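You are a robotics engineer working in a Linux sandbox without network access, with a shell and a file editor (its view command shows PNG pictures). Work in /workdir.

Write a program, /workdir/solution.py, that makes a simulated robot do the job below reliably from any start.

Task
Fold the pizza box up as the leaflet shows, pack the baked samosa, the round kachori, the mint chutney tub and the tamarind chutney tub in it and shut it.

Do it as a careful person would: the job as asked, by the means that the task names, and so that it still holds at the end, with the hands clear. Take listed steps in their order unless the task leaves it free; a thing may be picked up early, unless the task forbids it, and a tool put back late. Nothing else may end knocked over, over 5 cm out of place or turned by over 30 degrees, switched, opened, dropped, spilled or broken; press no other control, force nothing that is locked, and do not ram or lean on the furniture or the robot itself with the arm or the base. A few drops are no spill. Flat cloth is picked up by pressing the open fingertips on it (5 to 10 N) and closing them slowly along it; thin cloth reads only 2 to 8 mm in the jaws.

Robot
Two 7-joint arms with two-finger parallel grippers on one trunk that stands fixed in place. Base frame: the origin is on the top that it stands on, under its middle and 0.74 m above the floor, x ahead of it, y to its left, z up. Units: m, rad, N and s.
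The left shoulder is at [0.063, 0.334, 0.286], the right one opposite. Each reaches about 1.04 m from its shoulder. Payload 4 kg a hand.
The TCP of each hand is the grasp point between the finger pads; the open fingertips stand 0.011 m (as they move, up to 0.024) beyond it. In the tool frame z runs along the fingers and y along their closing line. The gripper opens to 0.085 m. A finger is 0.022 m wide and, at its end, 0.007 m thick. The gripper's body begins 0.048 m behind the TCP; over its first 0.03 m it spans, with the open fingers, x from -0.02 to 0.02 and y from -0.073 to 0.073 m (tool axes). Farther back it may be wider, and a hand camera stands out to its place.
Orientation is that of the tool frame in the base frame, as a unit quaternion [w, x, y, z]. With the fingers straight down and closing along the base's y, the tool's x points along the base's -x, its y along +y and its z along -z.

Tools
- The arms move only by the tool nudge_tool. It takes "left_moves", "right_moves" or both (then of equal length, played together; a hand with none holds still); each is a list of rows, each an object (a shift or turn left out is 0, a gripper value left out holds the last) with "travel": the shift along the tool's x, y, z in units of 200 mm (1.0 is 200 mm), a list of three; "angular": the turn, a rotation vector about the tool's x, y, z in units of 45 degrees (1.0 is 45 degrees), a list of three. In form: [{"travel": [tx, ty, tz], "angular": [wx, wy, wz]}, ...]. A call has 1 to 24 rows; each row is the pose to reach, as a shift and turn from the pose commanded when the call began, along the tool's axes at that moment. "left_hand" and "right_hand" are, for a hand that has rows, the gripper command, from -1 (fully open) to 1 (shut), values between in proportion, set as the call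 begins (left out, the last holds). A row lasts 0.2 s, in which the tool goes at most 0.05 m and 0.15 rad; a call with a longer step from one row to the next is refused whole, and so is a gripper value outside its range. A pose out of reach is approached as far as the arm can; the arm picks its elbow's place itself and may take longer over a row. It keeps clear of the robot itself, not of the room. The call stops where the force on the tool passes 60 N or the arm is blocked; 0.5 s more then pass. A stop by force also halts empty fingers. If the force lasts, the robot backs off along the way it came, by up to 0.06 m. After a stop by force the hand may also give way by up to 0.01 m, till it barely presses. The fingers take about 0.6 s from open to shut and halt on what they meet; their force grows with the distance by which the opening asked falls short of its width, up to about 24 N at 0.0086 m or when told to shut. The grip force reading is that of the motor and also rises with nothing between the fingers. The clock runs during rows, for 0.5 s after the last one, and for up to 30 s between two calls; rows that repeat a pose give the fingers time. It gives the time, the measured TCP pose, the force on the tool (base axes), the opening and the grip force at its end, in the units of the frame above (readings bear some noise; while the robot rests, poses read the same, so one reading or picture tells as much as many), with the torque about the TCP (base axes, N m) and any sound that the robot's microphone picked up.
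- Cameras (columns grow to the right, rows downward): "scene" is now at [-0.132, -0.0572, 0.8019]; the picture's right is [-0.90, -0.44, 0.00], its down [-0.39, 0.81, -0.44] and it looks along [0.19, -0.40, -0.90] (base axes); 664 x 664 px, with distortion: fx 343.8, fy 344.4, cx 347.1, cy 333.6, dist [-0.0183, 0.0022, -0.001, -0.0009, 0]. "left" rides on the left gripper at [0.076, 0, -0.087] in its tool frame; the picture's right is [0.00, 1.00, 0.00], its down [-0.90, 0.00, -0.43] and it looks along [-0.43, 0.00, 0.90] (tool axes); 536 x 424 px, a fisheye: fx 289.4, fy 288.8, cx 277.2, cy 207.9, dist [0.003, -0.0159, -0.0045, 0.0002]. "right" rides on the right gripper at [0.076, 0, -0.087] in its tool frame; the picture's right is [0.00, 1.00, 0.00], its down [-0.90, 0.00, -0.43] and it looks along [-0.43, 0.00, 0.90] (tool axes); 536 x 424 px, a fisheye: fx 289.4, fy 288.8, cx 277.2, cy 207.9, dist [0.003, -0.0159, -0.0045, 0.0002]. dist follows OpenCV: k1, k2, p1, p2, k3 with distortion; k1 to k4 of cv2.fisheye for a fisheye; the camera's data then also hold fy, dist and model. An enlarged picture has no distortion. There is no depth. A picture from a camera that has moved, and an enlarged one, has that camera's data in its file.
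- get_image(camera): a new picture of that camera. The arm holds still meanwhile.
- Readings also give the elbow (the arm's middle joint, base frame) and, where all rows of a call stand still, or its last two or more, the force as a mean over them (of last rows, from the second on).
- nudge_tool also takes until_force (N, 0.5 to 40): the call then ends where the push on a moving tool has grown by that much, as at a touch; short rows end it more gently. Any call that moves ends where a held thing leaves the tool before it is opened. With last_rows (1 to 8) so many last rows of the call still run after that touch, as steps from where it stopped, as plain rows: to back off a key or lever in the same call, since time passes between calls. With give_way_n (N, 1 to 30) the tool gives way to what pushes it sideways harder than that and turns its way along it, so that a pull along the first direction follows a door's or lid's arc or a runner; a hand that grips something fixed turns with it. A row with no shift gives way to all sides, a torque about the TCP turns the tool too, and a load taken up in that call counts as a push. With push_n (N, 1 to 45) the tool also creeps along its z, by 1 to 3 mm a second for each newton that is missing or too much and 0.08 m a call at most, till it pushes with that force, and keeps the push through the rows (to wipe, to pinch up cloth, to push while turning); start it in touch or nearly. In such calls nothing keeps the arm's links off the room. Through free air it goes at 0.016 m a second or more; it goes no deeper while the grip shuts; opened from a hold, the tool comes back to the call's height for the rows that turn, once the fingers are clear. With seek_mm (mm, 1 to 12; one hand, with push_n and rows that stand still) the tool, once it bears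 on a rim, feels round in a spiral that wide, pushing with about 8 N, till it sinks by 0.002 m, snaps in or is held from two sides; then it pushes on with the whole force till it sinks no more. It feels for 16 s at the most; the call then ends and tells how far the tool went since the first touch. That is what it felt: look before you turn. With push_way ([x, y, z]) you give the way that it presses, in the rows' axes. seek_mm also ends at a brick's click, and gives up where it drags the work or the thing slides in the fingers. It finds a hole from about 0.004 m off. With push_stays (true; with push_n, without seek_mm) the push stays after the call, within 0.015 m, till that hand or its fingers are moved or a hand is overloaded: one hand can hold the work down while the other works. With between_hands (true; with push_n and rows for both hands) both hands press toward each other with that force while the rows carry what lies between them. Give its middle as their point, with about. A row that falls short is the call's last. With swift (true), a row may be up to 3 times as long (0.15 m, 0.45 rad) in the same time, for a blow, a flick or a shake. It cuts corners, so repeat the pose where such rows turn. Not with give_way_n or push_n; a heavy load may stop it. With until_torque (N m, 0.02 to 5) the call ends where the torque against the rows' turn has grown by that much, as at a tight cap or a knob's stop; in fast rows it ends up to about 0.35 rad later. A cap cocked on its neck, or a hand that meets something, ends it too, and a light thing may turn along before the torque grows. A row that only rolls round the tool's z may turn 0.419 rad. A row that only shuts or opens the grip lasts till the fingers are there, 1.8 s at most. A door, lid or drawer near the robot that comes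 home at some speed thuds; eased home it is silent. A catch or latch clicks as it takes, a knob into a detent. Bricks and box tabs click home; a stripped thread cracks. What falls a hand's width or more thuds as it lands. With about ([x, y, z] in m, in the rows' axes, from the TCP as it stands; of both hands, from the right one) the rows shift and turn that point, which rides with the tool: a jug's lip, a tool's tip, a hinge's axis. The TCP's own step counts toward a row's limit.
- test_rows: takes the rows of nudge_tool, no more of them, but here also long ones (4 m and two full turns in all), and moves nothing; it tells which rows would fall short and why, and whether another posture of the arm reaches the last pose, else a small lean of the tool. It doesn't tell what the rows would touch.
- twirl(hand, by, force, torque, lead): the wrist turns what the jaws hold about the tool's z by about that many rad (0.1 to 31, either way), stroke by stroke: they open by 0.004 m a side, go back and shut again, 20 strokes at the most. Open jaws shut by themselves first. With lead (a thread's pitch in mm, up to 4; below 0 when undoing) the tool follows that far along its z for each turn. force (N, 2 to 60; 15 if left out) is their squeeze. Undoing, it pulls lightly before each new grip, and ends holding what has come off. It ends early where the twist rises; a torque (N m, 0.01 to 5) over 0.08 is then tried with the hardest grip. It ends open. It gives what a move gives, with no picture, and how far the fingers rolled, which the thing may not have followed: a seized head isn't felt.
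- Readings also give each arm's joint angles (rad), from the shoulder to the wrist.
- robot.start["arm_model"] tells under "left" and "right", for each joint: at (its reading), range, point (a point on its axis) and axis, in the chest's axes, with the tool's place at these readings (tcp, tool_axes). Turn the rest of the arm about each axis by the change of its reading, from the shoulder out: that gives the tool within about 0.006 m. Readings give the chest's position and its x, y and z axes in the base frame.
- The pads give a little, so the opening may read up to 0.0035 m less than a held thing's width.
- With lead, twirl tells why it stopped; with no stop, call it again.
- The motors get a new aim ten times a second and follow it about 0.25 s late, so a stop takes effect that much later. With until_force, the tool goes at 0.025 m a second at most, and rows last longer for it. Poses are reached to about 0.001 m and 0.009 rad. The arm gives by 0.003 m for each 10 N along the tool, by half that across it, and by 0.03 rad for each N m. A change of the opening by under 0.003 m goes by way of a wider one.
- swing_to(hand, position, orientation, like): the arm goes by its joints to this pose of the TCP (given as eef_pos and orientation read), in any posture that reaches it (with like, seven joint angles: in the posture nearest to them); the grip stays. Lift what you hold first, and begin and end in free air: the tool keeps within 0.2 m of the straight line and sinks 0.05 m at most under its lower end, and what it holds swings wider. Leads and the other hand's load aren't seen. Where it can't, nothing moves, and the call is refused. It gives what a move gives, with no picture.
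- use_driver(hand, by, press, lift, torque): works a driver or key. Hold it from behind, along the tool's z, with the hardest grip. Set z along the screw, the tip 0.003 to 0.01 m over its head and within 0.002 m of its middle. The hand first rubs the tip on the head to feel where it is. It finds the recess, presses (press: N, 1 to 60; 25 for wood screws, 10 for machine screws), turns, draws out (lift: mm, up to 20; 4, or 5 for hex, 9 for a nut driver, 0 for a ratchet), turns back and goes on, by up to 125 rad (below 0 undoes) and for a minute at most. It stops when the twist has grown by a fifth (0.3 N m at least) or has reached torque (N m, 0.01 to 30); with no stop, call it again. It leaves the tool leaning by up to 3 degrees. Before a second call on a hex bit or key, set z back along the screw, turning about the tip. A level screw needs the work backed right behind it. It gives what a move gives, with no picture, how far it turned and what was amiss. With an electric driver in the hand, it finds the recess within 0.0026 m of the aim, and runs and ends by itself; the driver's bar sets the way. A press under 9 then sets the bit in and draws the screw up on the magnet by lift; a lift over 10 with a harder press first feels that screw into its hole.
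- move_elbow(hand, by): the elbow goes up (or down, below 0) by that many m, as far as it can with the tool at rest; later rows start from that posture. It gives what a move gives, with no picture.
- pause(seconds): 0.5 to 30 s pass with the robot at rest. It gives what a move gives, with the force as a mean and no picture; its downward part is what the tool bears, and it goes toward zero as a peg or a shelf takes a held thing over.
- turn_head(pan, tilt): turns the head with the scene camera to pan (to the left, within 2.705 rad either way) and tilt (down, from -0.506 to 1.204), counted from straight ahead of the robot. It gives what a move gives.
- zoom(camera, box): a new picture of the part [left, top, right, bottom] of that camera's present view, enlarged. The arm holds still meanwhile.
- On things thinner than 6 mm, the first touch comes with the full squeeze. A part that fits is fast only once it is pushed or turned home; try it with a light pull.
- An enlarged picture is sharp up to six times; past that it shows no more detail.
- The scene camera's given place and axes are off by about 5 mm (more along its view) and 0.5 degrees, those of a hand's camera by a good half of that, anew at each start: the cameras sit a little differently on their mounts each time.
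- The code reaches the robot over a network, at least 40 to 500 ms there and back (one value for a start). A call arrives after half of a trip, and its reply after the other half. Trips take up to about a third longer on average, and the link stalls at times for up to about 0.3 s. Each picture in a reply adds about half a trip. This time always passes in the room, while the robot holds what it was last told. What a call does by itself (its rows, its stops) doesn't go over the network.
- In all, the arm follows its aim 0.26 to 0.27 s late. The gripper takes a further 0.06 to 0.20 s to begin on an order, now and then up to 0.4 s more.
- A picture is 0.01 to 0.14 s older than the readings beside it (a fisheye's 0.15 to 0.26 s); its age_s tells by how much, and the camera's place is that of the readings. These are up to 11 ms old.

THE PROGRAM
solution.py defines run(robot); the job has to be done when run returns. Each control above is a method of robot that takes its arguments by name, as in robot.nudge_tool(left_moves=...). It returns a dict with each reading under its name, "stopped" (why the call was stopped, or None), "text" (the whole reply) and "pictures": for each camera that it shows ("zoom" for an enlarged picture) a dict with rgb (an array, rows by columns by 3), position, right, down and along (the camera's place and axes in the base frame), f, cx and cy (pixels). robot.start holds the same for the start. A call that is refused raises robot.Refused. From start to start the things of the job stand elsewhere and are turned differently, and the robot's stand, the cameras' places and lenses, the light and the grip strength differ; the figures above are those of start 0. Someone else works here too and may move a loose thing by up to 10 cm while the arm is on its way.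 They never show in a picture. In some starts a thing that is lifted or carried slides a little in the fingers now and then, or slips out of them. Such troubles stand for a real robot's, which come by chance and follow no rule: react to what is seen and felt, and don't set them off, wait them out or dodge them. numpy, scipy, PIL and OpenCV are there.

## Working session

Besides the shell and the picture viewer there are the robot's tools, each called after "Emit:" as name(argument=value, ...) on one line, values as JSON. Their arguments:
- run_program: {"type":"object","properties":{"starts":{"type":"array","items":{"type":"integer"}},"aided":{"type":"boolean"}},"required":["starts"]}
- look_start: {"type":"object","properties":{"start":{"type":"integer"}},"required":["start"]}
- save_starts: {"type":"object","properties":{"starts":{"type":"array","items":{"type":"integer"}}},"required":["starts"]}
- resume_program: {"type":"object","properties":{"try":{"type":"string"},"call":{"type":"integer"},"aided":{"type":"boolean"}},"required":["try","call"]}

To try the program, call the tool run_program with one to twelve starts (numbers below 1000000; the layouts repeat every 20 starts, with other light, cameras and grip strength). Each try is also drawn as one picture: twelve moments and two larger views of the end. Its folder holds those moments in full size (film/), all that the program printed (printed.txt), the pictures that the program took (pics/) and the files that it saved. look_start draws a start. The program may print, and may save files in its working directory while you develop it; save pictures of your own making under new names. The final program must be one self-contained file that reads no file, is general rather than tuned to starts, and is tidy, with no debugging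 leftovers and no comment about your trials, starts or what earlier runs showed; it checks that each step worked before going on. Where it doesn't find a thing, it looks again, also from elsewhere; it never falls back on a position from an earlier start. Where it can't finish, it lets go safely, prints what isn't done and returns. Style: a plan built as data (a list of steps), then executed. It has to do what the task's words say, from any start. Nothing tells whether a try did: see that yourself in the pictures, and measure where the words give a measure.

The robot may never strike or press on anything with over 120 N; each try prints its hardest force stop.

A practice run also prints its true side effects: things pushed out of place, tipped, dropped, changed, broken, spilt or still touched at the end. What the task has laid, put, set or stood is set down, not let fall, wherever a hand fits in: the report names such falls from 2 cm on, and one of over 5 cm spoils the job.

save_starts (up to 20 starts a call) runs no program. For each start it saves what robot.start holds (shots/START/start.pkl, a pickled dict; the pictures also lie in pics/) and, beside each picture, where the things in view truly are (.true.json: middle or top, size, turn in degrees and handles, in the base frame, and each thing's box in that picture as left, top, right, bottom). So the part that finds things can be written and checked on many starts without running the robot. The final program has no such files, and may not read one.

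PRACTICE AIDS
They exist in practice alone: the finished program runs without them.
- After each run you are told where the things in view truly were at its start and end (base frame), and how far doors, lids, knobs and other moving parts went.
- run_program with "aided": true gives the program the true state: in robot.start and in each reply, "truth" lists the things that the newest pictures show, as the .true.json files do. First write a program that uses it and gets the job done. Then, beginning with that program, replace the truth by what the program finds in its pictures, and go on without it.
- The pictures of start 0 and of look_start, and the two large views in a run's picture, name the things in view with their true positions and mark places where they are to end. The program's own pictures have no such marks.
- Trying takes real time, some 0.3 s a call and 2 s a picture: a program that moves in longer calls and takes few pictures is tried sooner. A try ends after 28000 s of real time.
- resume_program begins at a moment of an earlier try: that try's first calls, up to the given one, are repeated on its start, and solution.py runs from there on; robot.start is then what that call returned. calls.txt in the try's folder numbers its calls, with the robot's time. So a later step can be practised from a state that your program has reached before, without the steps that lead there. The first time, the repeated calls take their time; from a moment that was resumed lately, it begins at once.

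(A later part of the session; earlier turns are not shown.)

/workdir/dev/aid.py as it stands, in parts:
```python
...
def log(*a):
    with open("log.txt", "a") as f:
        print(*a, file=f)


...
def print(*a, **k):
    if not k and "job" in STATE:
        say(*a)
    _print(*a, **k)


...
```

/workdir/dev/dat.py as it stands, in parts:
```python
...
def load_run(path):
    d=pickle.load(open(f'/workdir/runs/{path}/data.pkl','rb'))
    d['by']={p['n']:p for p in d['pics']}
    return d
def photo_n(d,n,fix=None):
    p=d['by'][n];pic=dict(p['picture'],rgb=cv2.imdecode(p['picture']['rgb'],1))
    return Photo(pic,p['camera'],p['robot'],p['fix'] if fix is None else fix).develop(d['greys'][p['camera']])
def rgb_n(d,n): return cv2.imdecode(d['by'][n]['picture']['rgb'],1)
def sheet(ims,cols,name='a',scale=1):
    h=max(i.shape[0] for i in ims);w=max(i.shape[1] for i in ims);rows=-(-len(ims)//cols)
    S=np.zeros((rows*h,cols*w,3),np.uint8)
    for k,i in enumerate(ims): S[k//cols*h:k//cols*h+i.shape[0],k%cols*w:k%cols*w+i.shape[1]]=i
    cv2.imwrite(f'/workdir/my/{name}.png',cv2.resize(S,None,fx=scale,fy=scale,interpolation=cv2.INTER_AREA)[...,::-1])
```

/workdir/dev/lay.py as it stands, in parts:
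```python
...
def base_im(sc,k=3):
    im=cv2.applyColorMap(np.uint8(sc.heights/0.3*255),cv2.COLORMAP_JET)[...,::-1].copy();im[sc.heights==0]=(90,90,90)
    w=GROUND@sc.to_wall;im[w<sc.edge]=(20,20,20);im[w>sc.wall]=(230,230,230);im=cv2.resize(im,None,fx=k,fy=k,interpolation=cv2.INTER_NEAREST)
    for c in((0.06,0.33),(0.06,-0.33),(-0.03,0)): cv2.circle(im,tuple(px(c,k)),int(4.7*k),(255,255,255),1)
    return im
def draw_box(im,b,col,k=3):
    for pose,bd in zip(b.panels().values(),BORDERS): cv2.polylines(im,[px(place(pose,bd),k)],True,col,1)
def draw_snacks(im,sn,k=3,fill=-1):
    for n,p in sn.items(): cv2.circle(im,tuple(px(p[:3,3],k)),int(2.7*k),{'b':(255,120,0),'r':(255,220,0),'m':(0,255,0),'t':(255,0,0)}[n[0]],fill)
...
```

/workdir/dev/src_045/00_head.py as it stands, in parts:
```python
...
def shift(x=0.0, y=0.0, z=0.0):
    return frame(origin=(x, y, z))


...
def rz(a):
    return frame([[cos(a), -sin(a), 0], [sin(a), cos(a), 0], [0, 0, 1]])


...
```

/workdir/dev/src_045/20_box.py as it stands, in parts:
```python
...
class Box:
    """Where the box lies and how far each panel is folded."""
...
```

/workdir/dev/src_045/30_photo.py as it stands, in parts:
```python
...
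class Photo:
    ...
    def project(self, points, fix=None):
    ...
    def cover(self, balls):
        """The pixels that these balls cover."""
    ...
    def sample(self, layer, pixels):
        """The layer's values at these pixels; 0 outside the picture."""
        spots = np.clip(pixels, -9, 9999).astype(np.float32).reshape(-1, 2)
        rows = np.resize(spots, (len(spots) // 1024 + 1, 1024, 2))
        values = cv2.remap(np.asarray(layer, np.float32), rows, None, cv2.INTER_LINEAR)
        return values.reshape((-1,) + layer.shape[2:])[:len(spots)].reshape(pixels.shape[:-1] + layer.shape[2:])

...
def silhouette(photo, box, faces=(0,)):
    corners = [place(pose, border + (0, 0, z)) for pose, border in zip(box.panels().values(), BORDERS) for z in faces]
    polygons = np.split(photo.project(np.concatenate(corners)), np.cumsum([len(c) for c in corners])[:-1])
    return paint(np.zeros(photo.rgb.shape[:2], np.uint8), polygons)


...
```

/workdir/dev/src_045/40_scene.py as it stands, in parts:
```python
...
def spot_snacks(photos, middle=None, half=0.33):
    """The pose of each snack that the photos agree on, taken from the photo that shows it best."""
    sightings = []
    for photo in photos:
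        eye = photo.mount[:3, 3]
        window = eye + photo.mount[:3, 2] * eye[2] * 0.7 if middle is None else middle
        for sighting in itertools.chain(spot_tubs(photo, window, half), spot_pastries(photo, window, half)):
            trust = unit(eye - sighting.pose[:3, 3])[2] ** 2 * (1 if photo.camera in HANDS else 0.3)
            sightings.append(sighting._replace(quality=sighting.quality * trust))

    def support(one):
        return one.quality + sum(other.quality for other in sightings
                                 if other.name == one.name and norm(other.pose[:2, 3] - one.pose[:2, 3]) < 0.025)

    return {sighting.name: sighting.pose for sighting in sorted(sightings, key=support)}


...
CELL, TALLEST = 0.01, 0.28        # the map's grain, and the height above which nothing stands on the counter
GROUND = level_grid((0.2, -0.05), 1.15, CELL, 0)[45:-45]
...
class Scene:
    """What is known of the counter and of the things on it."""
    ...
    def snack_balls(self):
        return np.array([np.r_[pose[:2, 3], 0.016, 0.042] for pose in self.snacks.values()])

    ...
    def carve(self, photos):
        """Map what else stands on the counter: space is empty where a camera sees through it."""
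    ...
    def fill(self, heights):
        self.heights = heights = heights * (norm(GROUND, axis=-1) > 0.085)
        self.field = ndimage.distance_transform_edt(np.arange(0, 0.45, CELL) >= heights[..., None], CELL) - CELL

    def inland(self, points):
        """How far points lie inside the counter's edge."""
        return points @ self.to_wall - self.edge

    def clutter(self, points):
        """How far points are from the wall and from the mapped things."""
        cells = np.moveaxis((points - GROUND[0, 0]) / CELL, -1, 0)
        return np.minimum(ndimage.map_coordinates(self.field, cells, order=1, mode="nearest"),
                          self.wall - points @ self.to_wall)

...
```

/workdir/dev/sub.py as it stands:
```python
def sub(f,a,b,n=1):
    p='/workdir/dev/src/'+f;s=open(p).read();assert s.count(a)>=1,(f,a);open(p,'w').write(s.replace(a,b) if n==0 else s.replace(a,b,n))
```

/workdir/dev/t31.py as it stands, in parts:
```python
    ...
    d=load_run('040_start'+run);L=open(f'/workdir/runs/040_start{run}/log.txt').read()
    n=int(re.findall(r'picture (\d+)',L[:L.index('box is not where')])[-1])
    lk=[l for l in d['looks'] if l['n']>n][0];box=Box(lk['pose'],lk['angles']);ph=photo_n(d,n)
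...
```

```bash
cd /workdir/dev; cat seg.py; grep -n -A9 "transfer tamarind" ../runs/045_start134/log.txt | cut -c1-230 | sed -n 1,200p | grep -v "^--" | awk 'NR<75'
```

```text
#!/usr/bin/env python3
"""seg.py run pattern [nth] : the log from the nth line that matches up to the next look"""
import sys,re
run,pat=sys.argv[1:3]; nth=int(sys.argv[3]) if len(sys.argv)>3 else 1
import glob
lines=open(glob.glob(f'/workdir/runs/{run}*/log.txt')[0] if '_' in run else sorted(glob.glob(f'/workdir/runs/*start{run}/log.txt'))[-1]).read().splitlines()
idx=[i for i,l in enumerate(lines) if l.startswith('##') and re.search(pat,l)]
i=idx[nth-1]
for l in lines[i:]:
    if 'picture' in l: continue
    l=re.sub(r' rt[\d.]+','',l); l=re.sub(r'\s+',' ',l).replace('[ ','[').replace(' ]',']').replace('nudge_ ','').replace('np.float64','')
    if '-q' not in sys.argv: l=re.sub(r' w [\d.]+ [-\d.]+ q \[.*?\]','',l)
    print(l[:200])
    if 'TRUE' in l: break
44:## [62s] transfer tamarind chutney tub (0.350,-0.451,0) to (0.340,-0.270,0)
45-80.5 rt18.7 nudge_ r n12  tip [-211.9 -242.2  105.8] F [0.3 1.  0. ] O [-0.  -0.4  0.3] w 0.0847 0.1 q [-0.1   0.48  0.3   2.   -0.05  0.92  0.41] 
46-picture 15 right
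47-81.8 rt1.4 nudge_ r n2  tip [-212.  -242.2   50.2] F [ 0.5  0.3 -0.7] O [-0.2  0.4  0.5] w 0.0847 0.1 q [-0.13  0.6   0.27  2.04 -0.08  0.76  0.43] 
48-84.1 rt2.6 nudge_ r n8 12 tip [-212.  -242.3   16.1] F [-0.4 -1.   0.3] O [ 0.7 -0.2 -0.1] w 0.0847 0.1 q [-0.14  0.68  0.24  2.06 -0.1   0.66  0.44] 
49-86.1 rt2.3 nudge_ r n1  tip [-209.5 -242.6    6.5] F [-0.4 -0.2  0.6] O [0.5 0.  0.6] w 0.0476 40.3 q [-0.14  0.68  0.24  2.06 -0.1   0.66  0.44] 
50-87.3 rt2.9 nudge_ r n3  tip [-208.5 -242.8   96.7] F [ 0.3 -0.2 -1.1] O [ 0.4 -0.3  1. ] w 0.0476 40.9 q [-0.11  0.48  0.28  2.   -0.04  0.92  0.4 ] 
51-89.3 rt2.9 nudge_ r n6  tip [-216.6 -424.4   96.8] F [0.1 0.2 0.2] O [-0.5  0.   0.1] w 0.0476 40.8 q [ 0.31  0.43  0.19  2.07 -0.14  0.91 -0.02] 
52-90.5 rt2.0 nudge_ r n3  tip [-216.4 -423.5   20.7] F [ 0.5 -0.2  0. ] O [0.2 0.2 0.6] w 0.0476 40.9 q [ 0.27  0.61  0.15  2.13 -0.2   0.67  0.04] 
53-92.3 rt2.5 nudge_ r n4 3 tip [-217.  -423.1    6.6] F [-0.1 -0.8  1.2] O [ 0.9 -0.9  0.3] w 0.0476 40.5 q [ 0.26  0.65  0.14  2.14 -0.21  0.63  0.05] stopped in row 4 (right hand): the force on the tool changed by as muc
396:## [628s] transfer tamarind chutney tub (0.335,-0.271,0) to (0.190,-0.240,0)
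397-632.2 rt4.9 nudge_ l n9  tip [  42.  -291.7  105.6] F [-0.1  0.3  1. ] O [-0.4  0.3  0.3] w 0.0846 0.0 q [ 1.24  1.02  0.29  0.83 -0.25  1.32 -0.24] 
398-picture 75 left
399-633.6 rt1.5 nudge_ l n2  tip [  41.  -294.2   50.4] F [-0.1  0.5  0.5] O [ 0.3 -0.6 -0.2] w 0.0846 0.0 q [ 1.23  1.07  0.27  0.9  -0.26  1.2  -0.22] 
400-635.8 rt3.0 nudge_ l n8 12 tip [  40.5 -293.4   15.5] F [-0.2  0.2  0. ] O [-0.5  0.7 -0.2] w 0.0846 0.1 q [ 1.23  1.12  0.26  0.91 -0.26  1.14 -0.22] 
401-637.6 rt2.6 nudge_ l n1  tip [  40.4 -293.3    5.2] F [ 1.3 -0.6  2.4] O [ 0.2 -0.2  0.1] w 0.0462 40.5 q [ 1.23  1.12  0.26  0.92 -0.26  1.13 -0.22] 
402-638.9 rt2.1 nudge_ l n3  tip [  40.6 -294.6   95.4] F [-0.7  0.2  0.2] O [ 0.1 -0.1 -0.8] w 0.0462 41.1 q [ 1.23  1.02  0.26  0.83 -0.23  1.32 -0.24] 
403-640.8 rt3.4 nudge_ l n6  tip [ 189.8 -274.    95. ] F [-0.7  0.9  0.4] O [-0.1 -0.1  0.3] w 0.0462 41.1 q [ 1.49  0.82  0.28  1.25 -0.23  1.09 -0.4 ] 
404-642.1 rt2.3 nudge_ l n3  tip [ 188.7 -273.5   20. ] F [-1.1  0.6 -0.6] O [-0.4  0.1 -0.8] w 0.0462 41.1 q [ 1.47  0.92  0.25  1.31 -0.25  0.93 -0.38] 
405-643.7 rt2.8 nudge_ l n4 3 tip [ 189.5 -273.5    7.8] F [ 0.  -0.4  0.1] O [-0.1  0.3 -0.4] w 0.0462 40.7 q [ 1.48  0.94  0.27  1.32 -0.27  0.92 -0.37] stopped in row 4 (left hand): the force on the tool changed by as much
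658:## [1064s] transfer tamarind chutney tub (0.190,-0.239,0) to (0.414,-0.247,164)
659-1068.0 rt3.9 nudge_ l n12  tip [180.7  17.5 106.3] F [0.3 0.3 0.6] O [-0.6 -0.8 -0.3] w 0.0853 0.1 q [ 1.42  0.81  0.14  1.26 -0.12  1.08 -0.47] 
660-picture 110 left
661-1069.3 rt1.2 nudge_ l n2  tip [179.8  18.4  52.3] F [0.8 0.2 2.3] O [0.7 0.5 0.6] w 0.0853 1.4 q [ 1.41  0.88  0.13  1.3  -0.13  0.96 -0.47] 
662-1070.7 rt2.1 nudge_ l n8 12 tip [180.   17.8  51.6] F [ 1.2 -1.1  1.6] O [-0.2  1.   0.1] w 0.0853 0.7 q [ 1.42  0.89  0.14  1.29 -0.12  0.98 -0.48] stopped in row 3 (left hand): the force on the tool changed by as much
663-       stopped in row 3 (left hand): the force on the tool changed by as much as was asked; the commanded pose now lies on the row's line, as far along as the tool got
664-## [1071s] Setback: the fingers met something beside the tamarind chutney tub
665-1072.1 rt1.9 nudge_ l n4  tip [180.3  18.6 129.5] F [-0.6 -0.6  0.4] O [-0.3 -0.2  0. ] w 0.0853 0.0 q [ 1.42  0.79  0.14  1.22 -0.1   1.14 -0.49] 
666-1074.6 rt2.2 nudge_ l n8  tip [ 41.   18.5 270.7] F [-0.5  0.4  0.3] O [-0.5 -0.2  0.3] w 0.0 32.7 q [ 1.27  0.73  0.26  0.86 -0.17  1.36 -0.8 ] 
667-1076.8 rt2.2 nudge_ r n6  tip [  1.7 171.4 252.4] F [-0.3 -0.7 -0.3] O [ 0.1 -0.2  0.2] w 0.0001 32.7 q [-0.34  0.11  0.53  1.96 -0.41  1.35 -2.4 ] 
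689:## [1102s] transfer tamarind chutney tub (0.193,-0.241,0) to (0.410,-0.206,172)
690-1108.0 rt5.0 nudge_ l n16  tip [172.5  28.8 105.1] F [-0.3  0.2  0. ] O [0.1 0.8 0.1] w 0.0847 0.0 q [ 1.4   0.82  0.13  1.24 -0.1   1.08 -0.48] 
691-picture 116 left
692-1109.3 rt1.2 nudge_ l n2  tip [176.2  29.6  51.9] F [0.  1.2 3.1] O [-0.8 -0.  -0.4] w 0.0849 1.0 q [ 1.4   0.89  0.12  1.29 -0.1   0.96 -0.49] 
693-1110.7 rt2.1 nudge_ l n8 12 tip [176.8  28.9  51.4] F [ 2.2 -1.3  2.5] O [ 0.3 -0.3  0. ] w 0.0849 1.4 q [ 1.41  0.89  0.12  1.29 -0.1   0.97 -0.5 ] stopped in row 3 (left hand): the force on the tool changed by as much
694-       stopped in row 3 (left hand): the force on the tool changed by as much as was asked; the commanded pose now lies on the row's line, as far along as the tool got
695-## [1111s] Setback: the fingers met something beside the tamarind chutney tub
696-1112.1 rt1.8 nudge_ l n4  tip [175.7  29.2 128.6] F [ 0.1 -0.7  0. ] O [0.3 0.8 0. ] w 0.0847 0.0 q [ 1.4   0.79  0.11  1.22 -0.09  1.14 -0.49] 
697-1115.0 rt3.4 nudge_ l n10  tip [ -0.4 -52.6 252.9] F [ 0.   0.4 -0.3] O [-0.4  0.1  0.2] w 0.0 29.2 q [ 0.92  0.52  0.11  1.36 -0.44  1.04 -0.49] 
698-1117.1 rt2.4 nudge_ r n6  tip [  0.9 116.6 269.6] F [ 0.5 -0.6  0.2] O [0.1 0.4 0.7] w 0.0 32.8 q [-0.46  0.   -0.14  1.93 -0.22  1.25  0.26] 
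718:## [1134s] transfer tamarind chutney tub (0.191,-0.240,0) to (0.386,-0.208,-173)
719-1139.7 rt5.6 nudge_ l n17  tip [ 95.3 -39.7 288.7] F [-1.  -0.7  0.7] O [ 1.2 -0.5  0.9] w 0.0845 0.0 q [ 1.3   0.54  0.17  1.16 -0.14  1.28 -0.58] 
720-1143.8 rt4.9 nudge_ l n17  tip [159.9 -26.6 104.6] F [-0.6  0.1  0. ] O [-0.2  0.  -0.4] w 0.0845 0.0 q [ 1.56  0.84  0.44  1.25 -0.36  1.12 -1.88] 
721-1145.0 rt1.4 move_e l n0 0.019268861233027394 tip [159.9 -26.4 105. ] F [ 0.3 -0.4 -0.8] O [-0.5  0.2  0. ] w 0.0845 0.0 q [ 1.51  0.83  0.34  1.25 -0.28  1.1  -1.94] 
722-picture 122 left
723-1146.3 rt1.5 nudge_ l n2  tip [158.8 -26.7  51.8] F [-1.1  0.5  2.1] O [ 0.3  0.6 -0.4] w 0.0845 0.2 q [ 1.5   0.9   0.32  1.3  -0.3   0.99 -1.92] 
724-1147.6 rt2.5 nudge_ l n8 12 tip [159.2 -27.7  51.7] F [-0.4 -0.1  3.4] O [ 0.2 -0.   0.7] w 0.0851 1.6 q [ 1.5   0.9   0.32  1.29 -0.3   1.   -1.92] stopped in row 3 (left hand): the force on the tool changed by as much
725-       stopped in row 3 (left hand): the force on the tool changed by as much as was asked; the commanded pose now lies on the row's line, as far along as the tool got
726-## [1148s] Setback: the fingers met something beside the tamarind chutney tub
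727-1149.1 rt2.2 nudge_ l n4  tip [160.  -28.1 129.8] F [ 0.8 -1.   0.4] O [ 0.1 -0.2 -0.4] w 0.0846 0.1 q [ 1.52  0.8   0.34  1.23 -0.26  1.16 -1.95] 
750:## [1174s] transfer tamarind chutney tub (0.192,-0.241,0) to (0.391,-0.168,-166)
751-1179.2 rt4.0 nudge_ l n16  tip [174.3 -13.2 106.6] F [0.1 0.3 0. ] O [ 0.1 -0.7 -0.5] w 0.0848 0.1 q [ 1.31  0.82 -0.07  1.23  0.06  1.09 -0.6 ] 
752-picture 128 left
753-1180.5 rt1.2 nudge_ l n2  tip [174.7 -13.9  51.9] F [1.  0.2 1.9] O [0.2 0.4 0. ] w 0.0848 0.3 q [ 1.31  0.89 -0.06  1.28  0.07  0.97 -0.6 ] 
754-1181.9 rt2.0 nudge_ l n8 12 tip [175.1 -14.5  51.6] F [ 1.2 -2.3  3. ] O [ 0.1 -0.   0.1] w 0.0852 1.4 q [ 1.32  0.89 -0.06  1.29  0.07  0.97 -0.61] stopped in row 3 (left hand): the force on the tool changed by as much
755-       stopped in row 3 (left hand): the force on the tool changed by as much as was asked; the commanded pose now lies on the row's line, as far along as the tool got
756-## [1182s] Setback: the fingers met something beside the tamarind chutney tub
757-1183.3 rt1.9 nudge_ l n4  tip [174.8 -14.4 130.3] F [-0.   0.2 -0.1] O [-0.8 -1.  -0.6] w 0.0847 0.2 q [ 1.31  0.79 -0.07  1.21  0.06  1.14 -0.6 ] 
758-1186.0 rt3.3 nudge_ l n9  tip [ -1.3 -53.  252.6] F [0.6 0.2 0. ] O [-0.6 -0.7 -0.1] w 0.0001 24.1 q [ 0.9   0.37 -0.05  1.6  -0.19  0.78 -0.55] 
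759-1188.0 rt1.9 nudge_ r n6  tip [  0.6 116.1 270.2] F [-0.5 -0.4  0.4] O [-0.4 -0.3 -0.7] w 0.0 32.6 q [-0.27  0.14 -0.11  1.78 -0.18  1.31  0.47] 
765:## [1188s] transfer tamarind chutney tub (0.193,-0.241,0) to (0.160,-0.240,0)
766-1196.8 rt7.2 nudge_ l n9  tip [173.8 -13.6 106.3] F [-0.2 -0.5  0.5] O [-0.5  0.2 -1. ] w 0.0847 0.0 q [ 1.3   0.82 -0.09  1.24  0.07  1.08 -0.6 ] 
767-picture 131 left
768-1198.1 rt1.4 nudge_ l n2  tip [175.7 -14.7  52.1] F [-0.   0.2  2.2] O [-0.7  0.6 -0.6] w 0.0847 0.6 q [ 1.3   0.89 -0.08  1.29  0.08  0.96 -0.61] 
769-1199.4 rt2.0 nudge_ l n8 12 tip [175.2 -14.8  51.7] F [0.3 0.3 1.1] O [0.2 1.1 0.5] w 0.0847 0.4 q [ 1.31  0.89 -0.08  1.28  0.08  0.97 -0.61] stopped in row 3 (left hand): the force on the tool changed by as much
770-       stopped in row 3 (left hand): the force on the tool changed by as much as was asked; the commanded pose now lies on the row's line, as far along as the tool got
771-## [1199s] Setback: the fingers met something beside the tamarind chutney tub
772-1200.9 rt1.7 nudge_ l n4  tip [174.7 -14.5 129.6] F [-0.6  0.1 -0.9] O [0.1 0.5 0.3] w 0.0847 0.0 q [ 1.3   0.79 -0.09  1.21  0.07  1.14 -0.6 ] 
773-1203.5 rt3.2 nudge_ l n9  tip [ -0.8 -53.  251.8] F [ 0.   0.1 -0.1] O [-0.  -0.4 -0.2] w 0.0 33.0 q [ 0.89  0.37 -0.07  1.6  -0.18  0.79 -0.57] 
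774-1205.0 rt1.4 nudge_ r n3  tip [  0.4 116.2 270.2] F [-0.7 -0.2  0.3] O [0.3 0.  0.2] w 0.0 32.5 q [-0.27  0.14 -0.11  1.78 -0.18  1.31  0.47] 
794:## [1224s] transfer tamarind chutney tub (0.192,-0.240,0) to (0.392,-0.285,148)
795-1230.7 rt6.1 nudge_ l n23  tip [157.4  30.6 106.3] F [-0.7 -0.7 -0.3] O [ 0.5  0.5 -1.1] w 0.0854 0.1 q [ 1.5   0.83  0.32  1.25 -0.26  1.1  -0.37] 
796-1231.7 rt0.9 move_e l n0 0.014455846432382949 tip [157.4  30.6 106.4] F [-0.5 -0.1 -0.1] O [-0.7  0.3  1. ] w 0.0854 0.1 q [ 1.5   0.83  0.32  1.25 -0.26  1.1  -0.37] 
797-picture 137 left
```

```bash
cd /workdir/dev; cat dat.py; cat py.sh; ls ../runs/045_start134/pics | sed -n 105,112p; ls ../runs/045_start134; tail -n 40 ../runs/045_start134/printed.txt
```

```text
# helpers for data.pkl of a run
from lay import *
def load_run(path):
    d=pickle.load(open(f'/workdir/runs/{path}/data.pkl','rb'))
    d['by']={p['n']:p for p in d['pics']}
    return d
def photo_n(d,n,fix=None):
    p=d['by'][n];pic=dict(p['picture'],rgb=cv2.imdecode(p['picture']['rgb'],1))
    return Photo(pic,p['camera'],p['robot'],p['fix'] if fix is None else fix).develop(d['greys'][p['camera']])
def rgb_n(d,n): return cv2.imdecode(d['by'][n]['picture']['rgb'],1)
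def sheet(ims,cols,name='a',scale=1):
    h=max(i.shape[0] for i in ims);w=max(i.shape[1] for i in ims);rows=-(-len(ims)//cols)
    S=np.zeros((rows*h,cols*w,3),np.uint8)
    for k,i in enumerate(ims): S[k//cols*h:k//cols*h+i.shape[0],k%cols*w:k%cols*w+i.shape[1]]=i
    cv2.imwrite(f'/workdir/my/{name}.png',cv2.resize(S,None,fx=scale,fy=scale,interpolation=cv2.INTER_AREA)[...,::-1])
#!/bin/bash
cd /workdir/dev; OMP_NUM_THREADS=1 PYTHONPATH=/workdir/dev:$PYTHONPATH python3 "$@"
245_left.json
245_left.png
246_right.json
246_right.png
249_left.json
249_left.png
271_left.json
271_left.png
calls.txt
data.pkl
film
film.png
log.txt
pics
printed.txt
solution.py
story.txt
Setback: its edge slipped off the finger
Setback: the right side did not stay folded
Setback: its edge slipped off the finger
Setback: the right side did not stay folded
Setback: the left hand did not arrive: out of reach
Setback: the right front ear did not stay folded
Setback: the fingers met something beside the tamarind chutney tub
Setback: the fingers met something beside the tamarind chutney tub
Setback: the fingers met something beside the tamarind chutney tub
Setback: the fingers met something beside the tamarind chutney tub
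Setback: the fingers met something beside the tamarind chutney tub
Setback: the fingers met something beside the tamarind chutney tub
Setback: the fingers met something beside the tamarind chutney tub
Setback: the fingers met something beside the tamarind chutney tub
```

```bash
cd /workdir/dev; cat > /tmp/v.py <<'E'
from dat import *
d=load_run('045_start134')
ims=[rgb_n(d,n) for n in (110,112,113,116,15,14) if n in d['by']]
sheet(ims,3)
H=d['heights']
i=np.argmin(np.abs(GROUND[:,0,0]-0.19));j=np.argmin(np.abs(GROUND[0,:,1]+0.24))
print((H[i-12:i+13,j-14:j+15]*100).astype(int))
for n,t in d['by'][110]['truth'].items():
    if 'pizza' not in n: print(n,t.get('centre'),t.get('size'))
E
./py.sh /tmp/v.py
```

```text
[[ 0  0  0  0  0  0  0  0  0  0  0  0  0  0  0  0  0  0  0  0  0  0  0  0  0  0  0  0  0]
 [ 0  0  0  0  0  0  0  0  0  0  0  0  0  0  0  0  0  0  0  0  0  0  0  0  0  0  0  0  0]
 [ 0  0  0  0  0  0  0  0  0  0  0  0  0  0  0  0  0  0  0  0  0  0  0  0  0  0  0  0  0]
 [ 0  0  0  0  0  0  0  0  0  0  0  0  0  0  0  0  0  0  0  0  0  0  0  0  0  0  0  0  0]
 [ 0  0  0  0  0  0  0  0  0  0  0  0  0  0  0  0  0  0  0  0  0  0  0  0  0  0  0  0  0]
 [ 0  0  0  0  0  0  0  0  0  0  0  0  0  0  0  0  0  0  0  0  0  0  0  0  0  0  0  0  0]
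 [ 0  0  0  0  0  0  0  0  0  0  0  0  0  0  0  0  0  0  0  0  0  0  0  0  0  0  0  0  0]
 [ 0  0  0  0  0  0  0  0  0  0  0  0  0  0  0  0  0  0  0  0  0  0  0  0  0  0  0  0  0]
 [ 0  0  0  0  0  0  0  0  0  0  0  0  0  0  0  0  0  0  0  0  0  0  0  0  0  0  0  0  0]
 [ 0  0  0  0  0  0  0  0  0  0  0  0  0  0  0  0  0  0  0  0  0  0  0  0  0  0  0  0  0]
 [ 0  0  0  0  0  0  0  0  0  0  0  0  0  0  0  0  0  0  0  0  0  0  7  7  8  9  9  9 11]
 [ 0  0  0  0  0  0  0  0  0  0  0  0  0  0  0  0  0  0  0  0  0  0  7  9  9  9  9 11 12]
 [ 0  0  0  0  0  0  0  0  0  0  0  0  0  0  0  0  0  0  0  0  0  0  0 10 10 10 11 12 12]
 [ 0  0  0  0  0  0  0  0  0  0  0  0  0  0  0  0  0  0  0  0  0  0  0 10 10 10 11 12 12]
 [ 0  0  0  0  0  0  0  0  0  0  0  0  0  0  0  0  0  0  0  0  0  0  0  7  7  8  9 11 12]
 [ 0  0  0  0  0  0  0  0  0  0  0  0  0  0  0  0  0  0  0  0  0  0  4  6  6  6  8  9 10]
 [ 0  0  0  0  0  0  0  0  0  0  0  0  0  0  0  0  0  0  0  0  0  0  4  4  4  4  6  7  7]
 [ 0  0  0  0  0  0  0  0  0  0  0  0  0  0  0  0  0  0  0  0  0  0  0  0  0  0  0  0  0]
 [ 0  0  0  0  0  0  0  0  0  0  0  0  0  0  0  0  0  0  0  0  0  0  0  0  0  0  0  0  0]
 [ 0  0  0  0  0  0  0  0  0  0  0  0  0  0  0  0  0  0  0  0  0  0  0  0  0  0  0  0  0]
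 [ 0  0  0  0  0  0  0  0  0  0  0  0  0  0  0  0  0  0  0  0  0  0  0  0  0  0  0  0  0]
 [ 0  0  0  0  0  0  0  0  0  0  0  0  0  0  0  0  0  0  0  0  0  0  0  0  0  0  0  0  0]
 [ 0  0  0  0  0  0  0  0  0  0  0  0  0  0  0  0  0  0  0  0  0  0  0  0  0  0  0  0  2]
 [ 0  0  0  0  0  0  0  0  0  0  0  0  0  0  0  0  0  0  0  0  0  0  0  0  0  0  0  0  2]
 [ 0  0  0  0  0  0  0  0  0  0  0  0  0  0  0  0  0  0  0  0  0  0  0  0  0  0  0  0  0]]
baked samosa [0.397, -0.317, 0.016] [0.058, 0.055, 0.026]
round kachori [0.346, -0.227, 0.017] [0.056, 0.053, 0.027]
mint chutney tub [0.325, -0.297, 0.019] [0.048, 0.048, 0.032]
tamarind chutney tub [0.19, -0.24, 0.016] [0.048, 0.048, 0.032]
brown cone lid [0.295, 0.015, 0.01] [0.052, 0.052, 0.019]
chocolate kulfi cone [0.19, -0.03, 0.056] [0.044, 0.044, 0.1]
pistachio kulfi cone [0.19, 0.035, 0.056] [0.044, 0.044, 0.1]
pink cone lid [0.295, -0.075, 0.01] [0.052, 0.052, 0.019]
mango kulfi cone [0.19, -0.095, 0.056] [0.044, 0.044, 0.1]
jamun kulfi cone [0.19, 0.1, 0.056] [0.044, 0.044, 0.1]
rose kulfi cone [0.19, -0.16, 0.056] [0.044, 0.044, 0.1]
cone holder [0.19, -0.03, 0.026] [0.34, 0.07, 0.052]
freezer stand [0.22, 0.276, 0.036] [0.194, 0.195, 0.072]
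bamboo stick [0.189, 0.463, 0.076] [0.005, 0.005, 0.14]
stick holder [0.19, 0.52, 0.018] [0.22, 0.06, 0.036]
```

View /workdir/my/a.png

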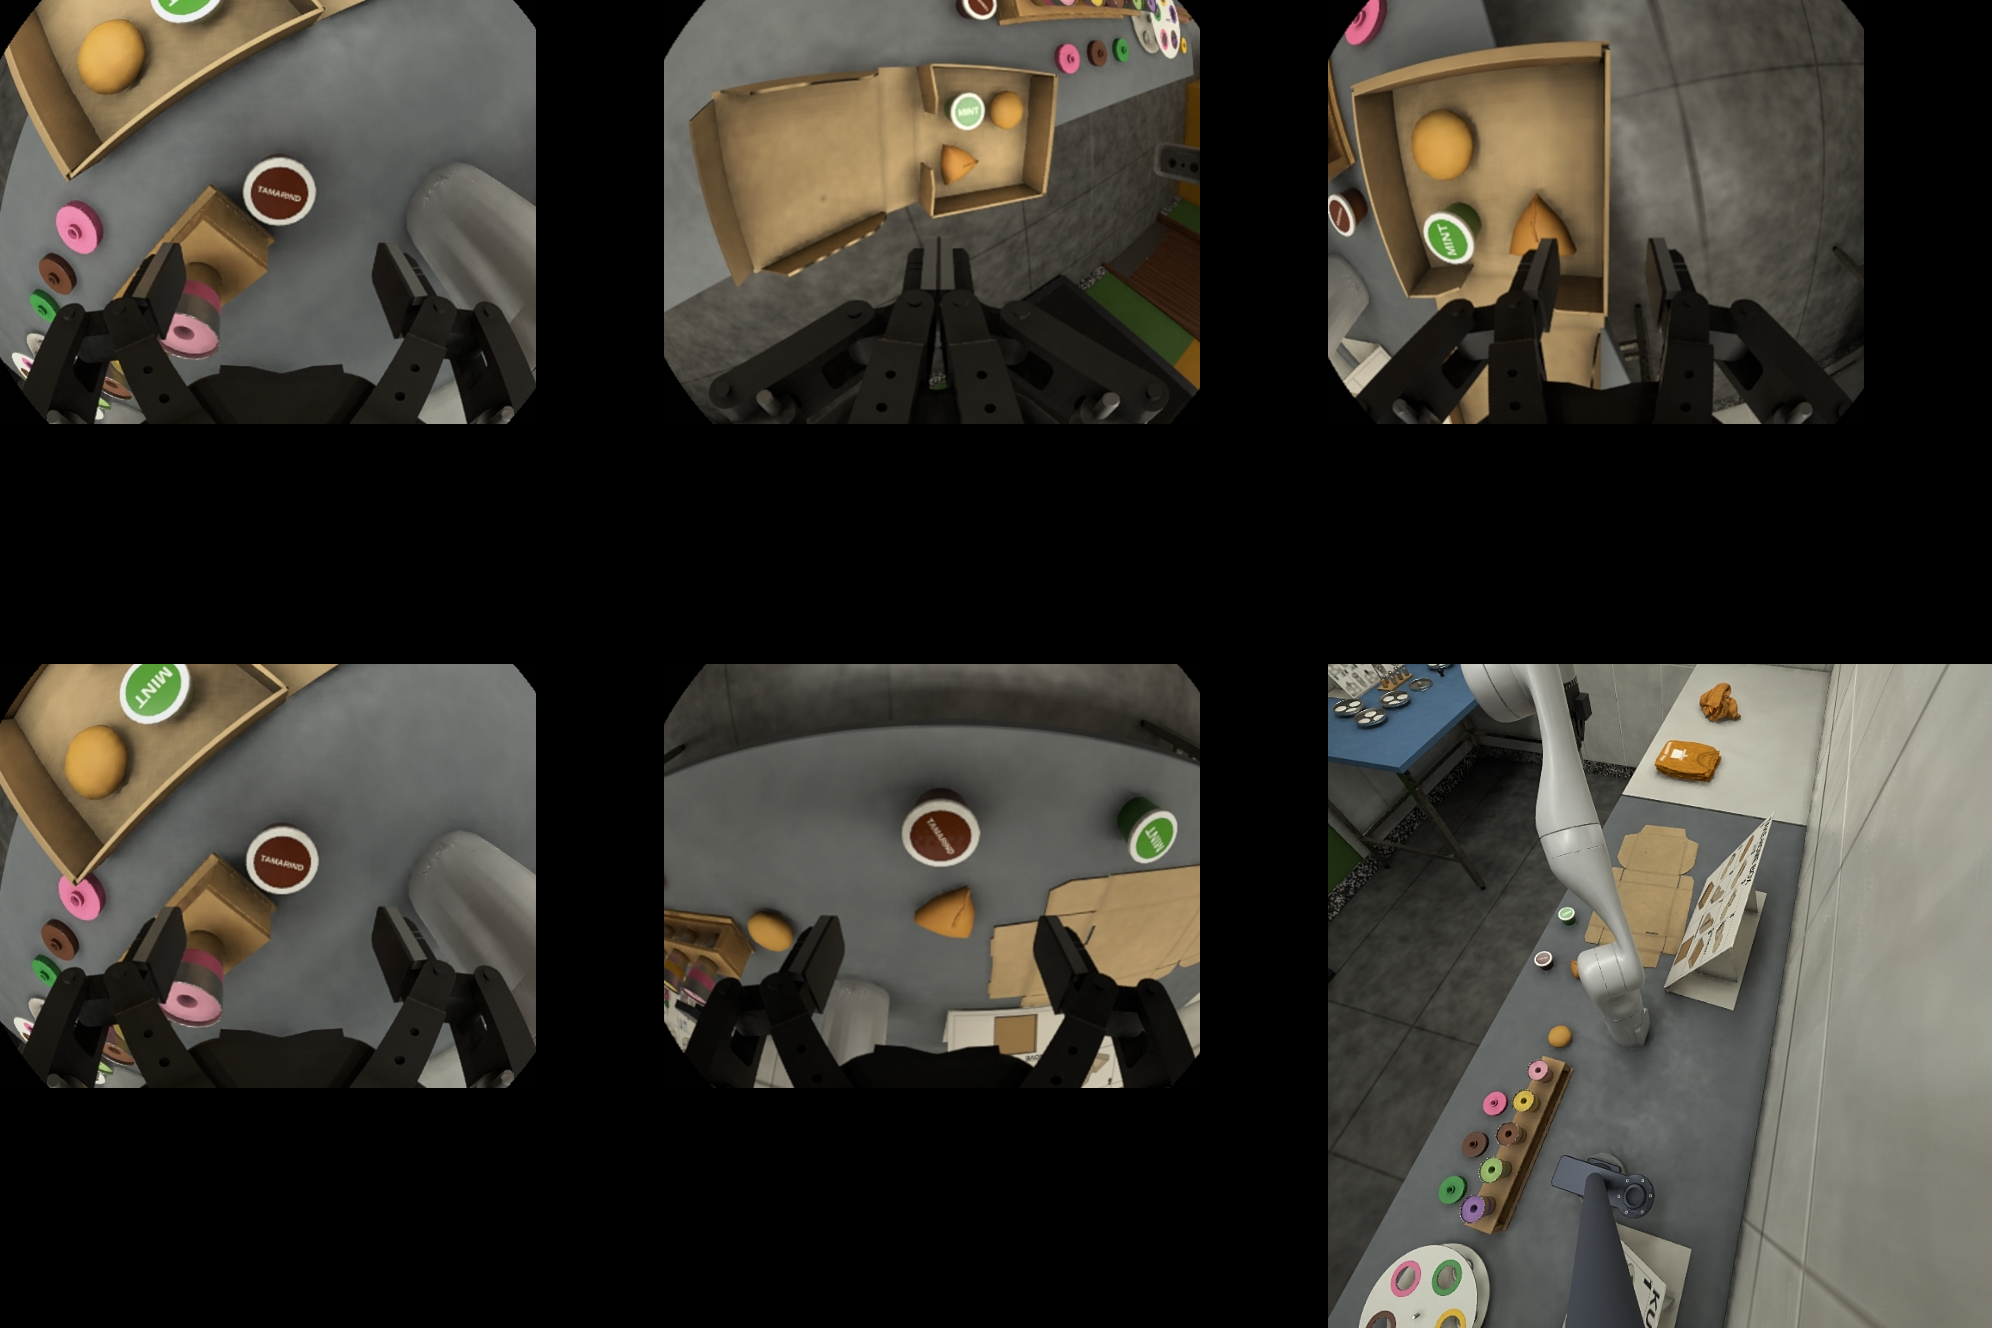

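```bash
cd /workdir/dev; cat lay.py | head -50; cat src/30_photo.py | sed -n 1,110p; grep -n "snacks\|survey" ../runs/045_start134/story.txt | head
```

```text
# offline layouts: carved maps + true start poses
import sys,glob,pickle,time,json;sys.path.insert(0,'/workdir/dev')
import numpy as np
np.set_printoptions(precision=3,suppress=True,linewidth=220)
from shots import sheet
for f in sorted(glob.glob('/workdir/dev/src/[0-9]*.py')): exec(compile(open(f).read(),f,'exec'))
SC=pickle.load(open('/workdir/my/scenes.pkl','rb'))
LIKE={4:2,7:2,13:2,8:1,10:1,12:17,15:1,9:0,16:14,19:6}
class R: pass
def truth_of(st):
    return {t['name']:t for f in glob.glob(f'/workdir/shots/{st}/pics/*.true.json') for t in json.load(open(f))['things']}
def layout(st):
    d=dict(SC[LIKE.get(st,st)]);sc=Scene();sc.__dict__.update(d);sc.box=Box(d['box']);sc.snacks=dict(d['snacks'])
    H=sc.heights.copy()
    if st in LIKE:
        T=truth_of(st);b=T['pizza box'];sc.box=Box(shift(*b['centre'][:2])@rz(b['yaw']))
        for n in SNACKS:
            if n in T: sc.snacks[n]=shift(*T[n]['centre'][:2])@rz(T[n].get('yaw',0))
            else: print('no truth for',n,st)
        H[sc.box.distance(GROUND)<0.02]=0
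    sc.fill(H)
    r=R();r.start=pickle.load(open(f'/workdir/shots/{st%20}/start.pkl','rb'))
    return sc,Rig(r)
def px(p,k=3): return np.round(((np.asarray(p)[...,:2]-GROUND[0,0,:2])/CELL*k+1))[...,::-1].astype(np.int32)
def base_im(sc,k=3):
    im=cv2.applyColorMap(np.uint8(sc.heights/0.3*255),cv2.COLORMAP_JET)[...,::-1].copy();im[sc.heights==0]=(90,90,90)
    w=GROUND@sc.to_wall;im[w<sc.edge]=(20,20,20);im[w>sc.wall]=(230,230,230);im=cv2.resize(im,None,fx=k,fy=k,interpolation=cv2.INTER_NEAREST)
    for c in((0.06,0.33),(0.06,-0.33),(-0.03,0)): cv2.circle(im,tuple(px(c,k)),int(4.7*k),(255,255,255),1)
    return im
def draw_box(im,b,col,k=3):
    for pose,bd in zip(b.panels().values(),BORDERS): cv2.polylines(im,[px(place(pose,bd),k)],True,col,1)
def draw_snacks(im,sn,k=3,fill=-1):
    for n,p in sn.items(): cv2.circle(im,tuple(px(p[:3,3],k)),int(2.7*k),{'b':(255,120,0),'r':(255,220,0),'m':(0,255,0),'t':(255,0,0)}[n[0]],fill)
SEQ=[(Side,'left side'),(Side,'right side')]+[(Ear,f'{s} {e} ear') for e in('front','back') for s in('left','right')]+[(Front,'front wall'),(FirmEar,'left back ear'),(FirmEar,'right back ear'),(Lid,'back wall'),(Wing,'left wing'),(Wing,'right wing'),(LidFlap,'flap'),(Shut,'lid')]
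def folds():
    a={};out=[]
    for K,n in SEQ:
        f=K(n,a);out.append(f);a={**a,**f.outcomes[0]}
    return out


# ---------------------------------------------------------------- pictures

def circle(count):
    angles = np.linspace(0, 360, count, endpoint=False)
    return np.c_[cos(angles), sin(angles)]


def nudged(values):
    """The pose that six small numbers stand for: a shift and a rotation vector."""
    return frame(turn_of(values[3:]), values[:3])


def paint(mask, polygons):
    for corners in polygons:
        cv2.fillPoly(mask, [np.round(np.clip(corners, -2000, 2000) * 8).astype(np.int32)], 1, shift=3)
    return mask


class Photo:
    """A picture with its geometry. Its colours are told by how they differ from the counter's grey."""

    def __init__(self, picture, camera, robot, fix):
        self.camera, self.fix, self.rgb = camera, fix, picture["rgb"]
        self.mount = frame(np.array([picture[axis] for axis in ("right", "down", "along")]).T, picture["position"])
        self.focal, self.centre = np.array([picture["f"], picture["fy"]]), np.array([picture["cx"], picture["cy"]])
        self.bend, self.fisheye = picture["dist"], picture["model"] == "fisheye"
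        self.open = ~self.cover(robot + (0, 0, 0, 0.005))

    def project(self, points, fix=None):
        seen, k = place(inv(self.mount @ nudged(self.fix if fix is None else fix)), points), self.bend
        if self.fisheye:
            angle = np.arctan2(norm(seen[..., :2], axis=-1), seen[..., 2])
            scale = angle * np.polyval(np.r_[k[::-1], 1], np.minimum(angle, 1.3) ** 2)
            return self.centre + self.focal * unit(seen[..., :2]) * scale[..., None]
        flat = seen[..., :2] / np.maximum(seen[..., 2:], 1e-3)
        square = np.minimum((flat ** 2).sum(-1, keepdims=True), 3)
        slant = np.array([k[3], k[2]])
        scale = np.polyval([k[4], k[1], k[0], 1], square) + 2 * np.clip(flat @ slant, -0.01, 0.01)[..., None]
        return self.centre + self.focal * (flat * scale + slant * square)

    def cover(self, balls):
        """The pixels that these balls cover."""
        rays = balls[:, :3] - self.mount[:3, 3]
        ratio = balls[:, 3] / norm(rays, axis=1)
        ahead = (ratio < 0.8) & (unit(rays) @ self.mount[:3, 2] > 0.2)
        rays, spread = unit(rays[ahead]), np.tan(np.arcsin(ratio[ahead]))
        across = unit(np.cross(rays, self.mount[:3, 1]))
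        rims = rays[:, None] + spread[:, None, None] * circle(14) @ np.stack([across, np.cross(rays, across)], 1)
        return paint(np.zeros(self.rgb.shape[:2], np.uint8), self.project(self.mount[:3, 3] + rims)) > 0

    def sample(self, layer, pixels):
        """The layer's values at these pixels; 0 outside the picture."""
        spots = np.clip(pixels, -9, 9999).astype(np.float32).reshape(-1, 2)
        rows = np.resize(spots, (len(spots) // 1024 + 1, 1024, 2))
        values = cv2.remap(np.asarray(layer, np.float32), rows, None, cv2.INTER_LINEAR)
        return values.reshape((-1,) + layer.shape[2:])[:len(spots)].reshape(pixels.shape[:-1] + layer.shape[2:])

    def at(self, points, *layers):
        pixels = self.project(points)
        return [self.sample(getattr(self, layer), pixels) for layer in layers]

    def develop(self, grey):
        """Work out the colour layers, given the counter's colour in this camera."""
        colours = (self.rgb + np.float32(4)) / np.float32(grey + 4)
        self.chroma, self.glare = colours @ np.float32([1, 0, -1]), self.rgb[..., 0] > 252
        red, green, blue = np.log(cv2.GaussianBlur(colours, (0, 0), 0.8)).transpose(2, 0, 1)
        self.warmth, self.green, self.light = red - blue, green - (red + blue) / 2, (red + green + blue) / 3
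        self.open &= self.light > -1.5
        neutral = self.open & (np.abs(self.green) < 0.07) & (self.warmth > -0.07)
        self.counter = neutral & (self.warmth < 0.045) & (np.abs(self.light + 0.15) < 0.5)
        self.dull = neutral & (self.warmth < 0.22) & (self.light < 0.25)
        self.plain = self.open & (self.warmth < 0.22) & ~(self.glare & (self.green > 0.06))
        self.card = self.open & ~self.plain & (self.warmth < 1.0) & (np.abs(self.green - 0.15 * self.warmth) < 0.08)
        self.pastry = self.open & (self.warmth > 0.66) & (np.abs(self.green - 0.2 * self.warmth) < 0.11)
        self.evidence = self.card.astype(np.int8) - self.plain
        return self


# ---------------------------------------------------------------- fitting the box to pictures

def rim_of(outline, spacing):
    """Points round an outline (x, y, 0), and the direction of the outline at each."""
    points, tangents = [], []
    for start, end in zip(outline, np.roll(outline, -1, 0)):
        count = int(np.ceil(norm(end - start) / spacing))
        points += [np.r_[start + (end - start) * i / count, 0] for i in range(count)]
        tangents += [np.r_[unit(end - start), 0]] * count
    return np.array(points), np.array(tangents)


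DOUBT = 60                       # pixels by which an unlikely outcome has to fit better to be believed
BORDERS = [rim_of(panel.outline, 0.03)[0] for panel in PANELS.values()]
RIMS = [rim_of(panel.outline, 0.006) for panel in PANELS.values()]
RIM_PANEL = np.concatenate([[i] * len(points) for i, (points, _) in enumerate(RIMS)])
RIM_POINT, RIM_TANGENT = map(np.concatenate, zip(*RIMS))


def on_panels(box, panels, points):
    poses = np.array(list(box.panels().values()))[panels]
    return np.einsum("nij,...nj->...ni", poses[:, :3, :3], points) + poses[:, :3, 3]


def silhouette(photo, box, faces=(0,)):
    corners = [place(pose, border + (0, 0, z)) for pose, border in zip(box.panels().values(), BORDERS) for z in faces]
    polygons = np.split(photo.project(np.concatenate(corners)), np.cumsum([len(c) for c in corners])[:-1])
    return paint(np.zeros(photo.rgb.shape[:2], np.uint8), polygons)


1:[62s] survey (0.161,-0.712,-174) 
3:[62s] snacks {'tct': '(0.350,-0.451,0)', 'rk': '(0.219,-0.261,-14)', 'bs': '(0.253,-0.458,-25)', 'mct': '(0.353,-0.611,0)'} edge -0.425 [-1. -0. -0.]
```

```bash
cd /workdir/dev; cat > /tmp/ed.py <<'E'
from sub import sub
sub('40_scene.py','''        for photo in photos:
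            blank = ndimage.binary_dilation(silhouette(photo, self.box), iterations=4)
            counter = photo.counter | (blank & (photo.card | photo.dull)) | (photo.cover(self.snack_balls()) & photo.open)
            layers = np.float32(np.dstack([ndimage.binary_opening(clear, iterations=2) for clear in (counter, counter | photo.dull)] + [photo.open]))
            eye = photo.mount[:3, 3]
            for level, z in enumerate(levels):
                to_counter, to_floor, in_view = photo.sample(layers, photo.project(GROUND + (0, 0, z))).transpose(2, 0, 1)
                off_the_edge = self.inland(eye + (GROUND - eye) * eye[2] / (eye[2] - z)) < 2 * CELL
                empty[level] |= (to_counter > 0.5) | (off_the_edge & (to_floor > 0.5))
                seen[level] |= in_view > 0.99
''','''        by_snack = norm(GROUND[..., None, :2] - self.snack_balls()[:, :2], axis=-1).min(-1) < 0.05
        for photo in photos:
            blank = ndimage.binary_dilation(silhouette(photo, self.box), iterations=4)
            counter = photo.counter | (blank & (photo.card | photo.dull))
            masks = counter, counter | photo.dull, counter | (photo.cover(self.snack_balls()) & photo.open)
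            layers = np.float32(np.dstack([ndimage.binary_opening(mask, iterations=2) for mask in masks] + [photo.open]))
            eye = photo.mount[:3, 3]
            for level, z in enumerate(levels):
                to_counter, to_floor, to_snack, in_view = photo.sample(layers, photo.project(GROUND + (0, 0, z))).transpose(2, 0, 1)
                off_the_edge = self.inland(eye + (GROUND - eye) * eye[2] / (eye[2] - z)) < 2 * CELL
                empty[level] |= (to_counter > 0.5) | (off_the_edge & (to_floor > 0.5)) | (by_snack & (to_snack > 0.5))
                seen[level] |= in_view > 0.99
''')
E
PYTHONPATH=. python3 /tmp/ed.py
cat > /tmp/v.py <<'E'
from dat import *
import re
ims=[]
for st in (120,121,123,126,128,130,131,134,137,138):
    d=load_run(f'045_start{st}')
    txt=open(f'/workdir/runs/045_start{st}/log.txt').read()
    N=int(re.findall(r'picture (\d+)',txt[:txt.index('survey')])[-1])
    ph=[photo_n(d,n) for n in range(1,N+1)]
    sc=Scene();sc.to_wall,sc.wall,sc.edge=d['counter']
    m=re.search(r'survey \(([-\d.]+),([-\d.]+),([-\d.]+)\)',txt);x,y,a=map(float,m.groups());sc.box=Box(shift(x,y)@rz(a))
    sc.snacks=spot_snacks(ph[:-3])
    sc.carve(ph)
    new=sc.heights.copy()
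    near=[round(float(sc.clutter(p[:3,3][None]+(0,0,0.01))[0]),3) for p in sc.snacks.values()]
    sc.fill(d['heights'])
    old=[round(float(sc.clutter(p[:3,3][None]+(0,0,0.01))[0]),3) for p in sc.snacks.values()]
    print(st,N,'changed cells',(np.abs(new-d['heights'])>0.015).sum(),'old',old,'new',near)
    im=base_im(sc);draw_box(im,sc.box,(0,255,255));draw_snacks(im,sc.snacks,fill=1)
    ch=cv2.resize(np.uint8(new-d['heights']>0.015),None,fx=3,fy=3,interpolation=cv2.INTER_NEAREST)>0
    im[ch]=(255,0,255)
    ims.append(im[30:330,50:620])
sheet(ims,3)
E
./py.sh /tmp/v.py
```

```text
120 14 changed cells 153 old [0.235, 0.141, 0.075, 0.189] new [0.235, 0.14, 0.069, 0.183]
121 14 changed cells 180 old [0.159, 0.187, 0.097, 0.172] new [0.159, 0.187, 0.097, 0.172]
123 14 changed cells 160 old [0.179, 0.065, 0.093, 0.168] new [0.179, 0.061, 0.093, 0.167]
126 11 changed cells 89 old [0.22, 0.299, 0.083, 0.131] new [0.22, 0.299, 0.083, 0.131]
128 14 changed cells 240 old [0.23, 0.161, 0.08, 0.246] new [0.23, 0.161, 0.065, 0.23]
130 14 changed cells 128 old [0.186, 0.106, 0.086, 0.2] new [0.186, 0.11, 0.089, 0.209]
131 14 changed cells 171 old [0.138, 0.287, 0.299, 0.225] new [0.138, 0.287, 0.299, 0.225]
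134 14 changed cells 170 old [0.305, 0.092, 0.244, 0.344] new [0.273, 0.051, 0.244, 0.344]
137 14 changed cells 95 old [0.122, 0.222, 0.131, 0.357] new [0.122, 0.222, 0.131, 0.357]
138 14 changed cells 274 old [0.174, 0.187, 0.078, 0.077] new [0.174, 0.187, 0.078, 0.072]
```

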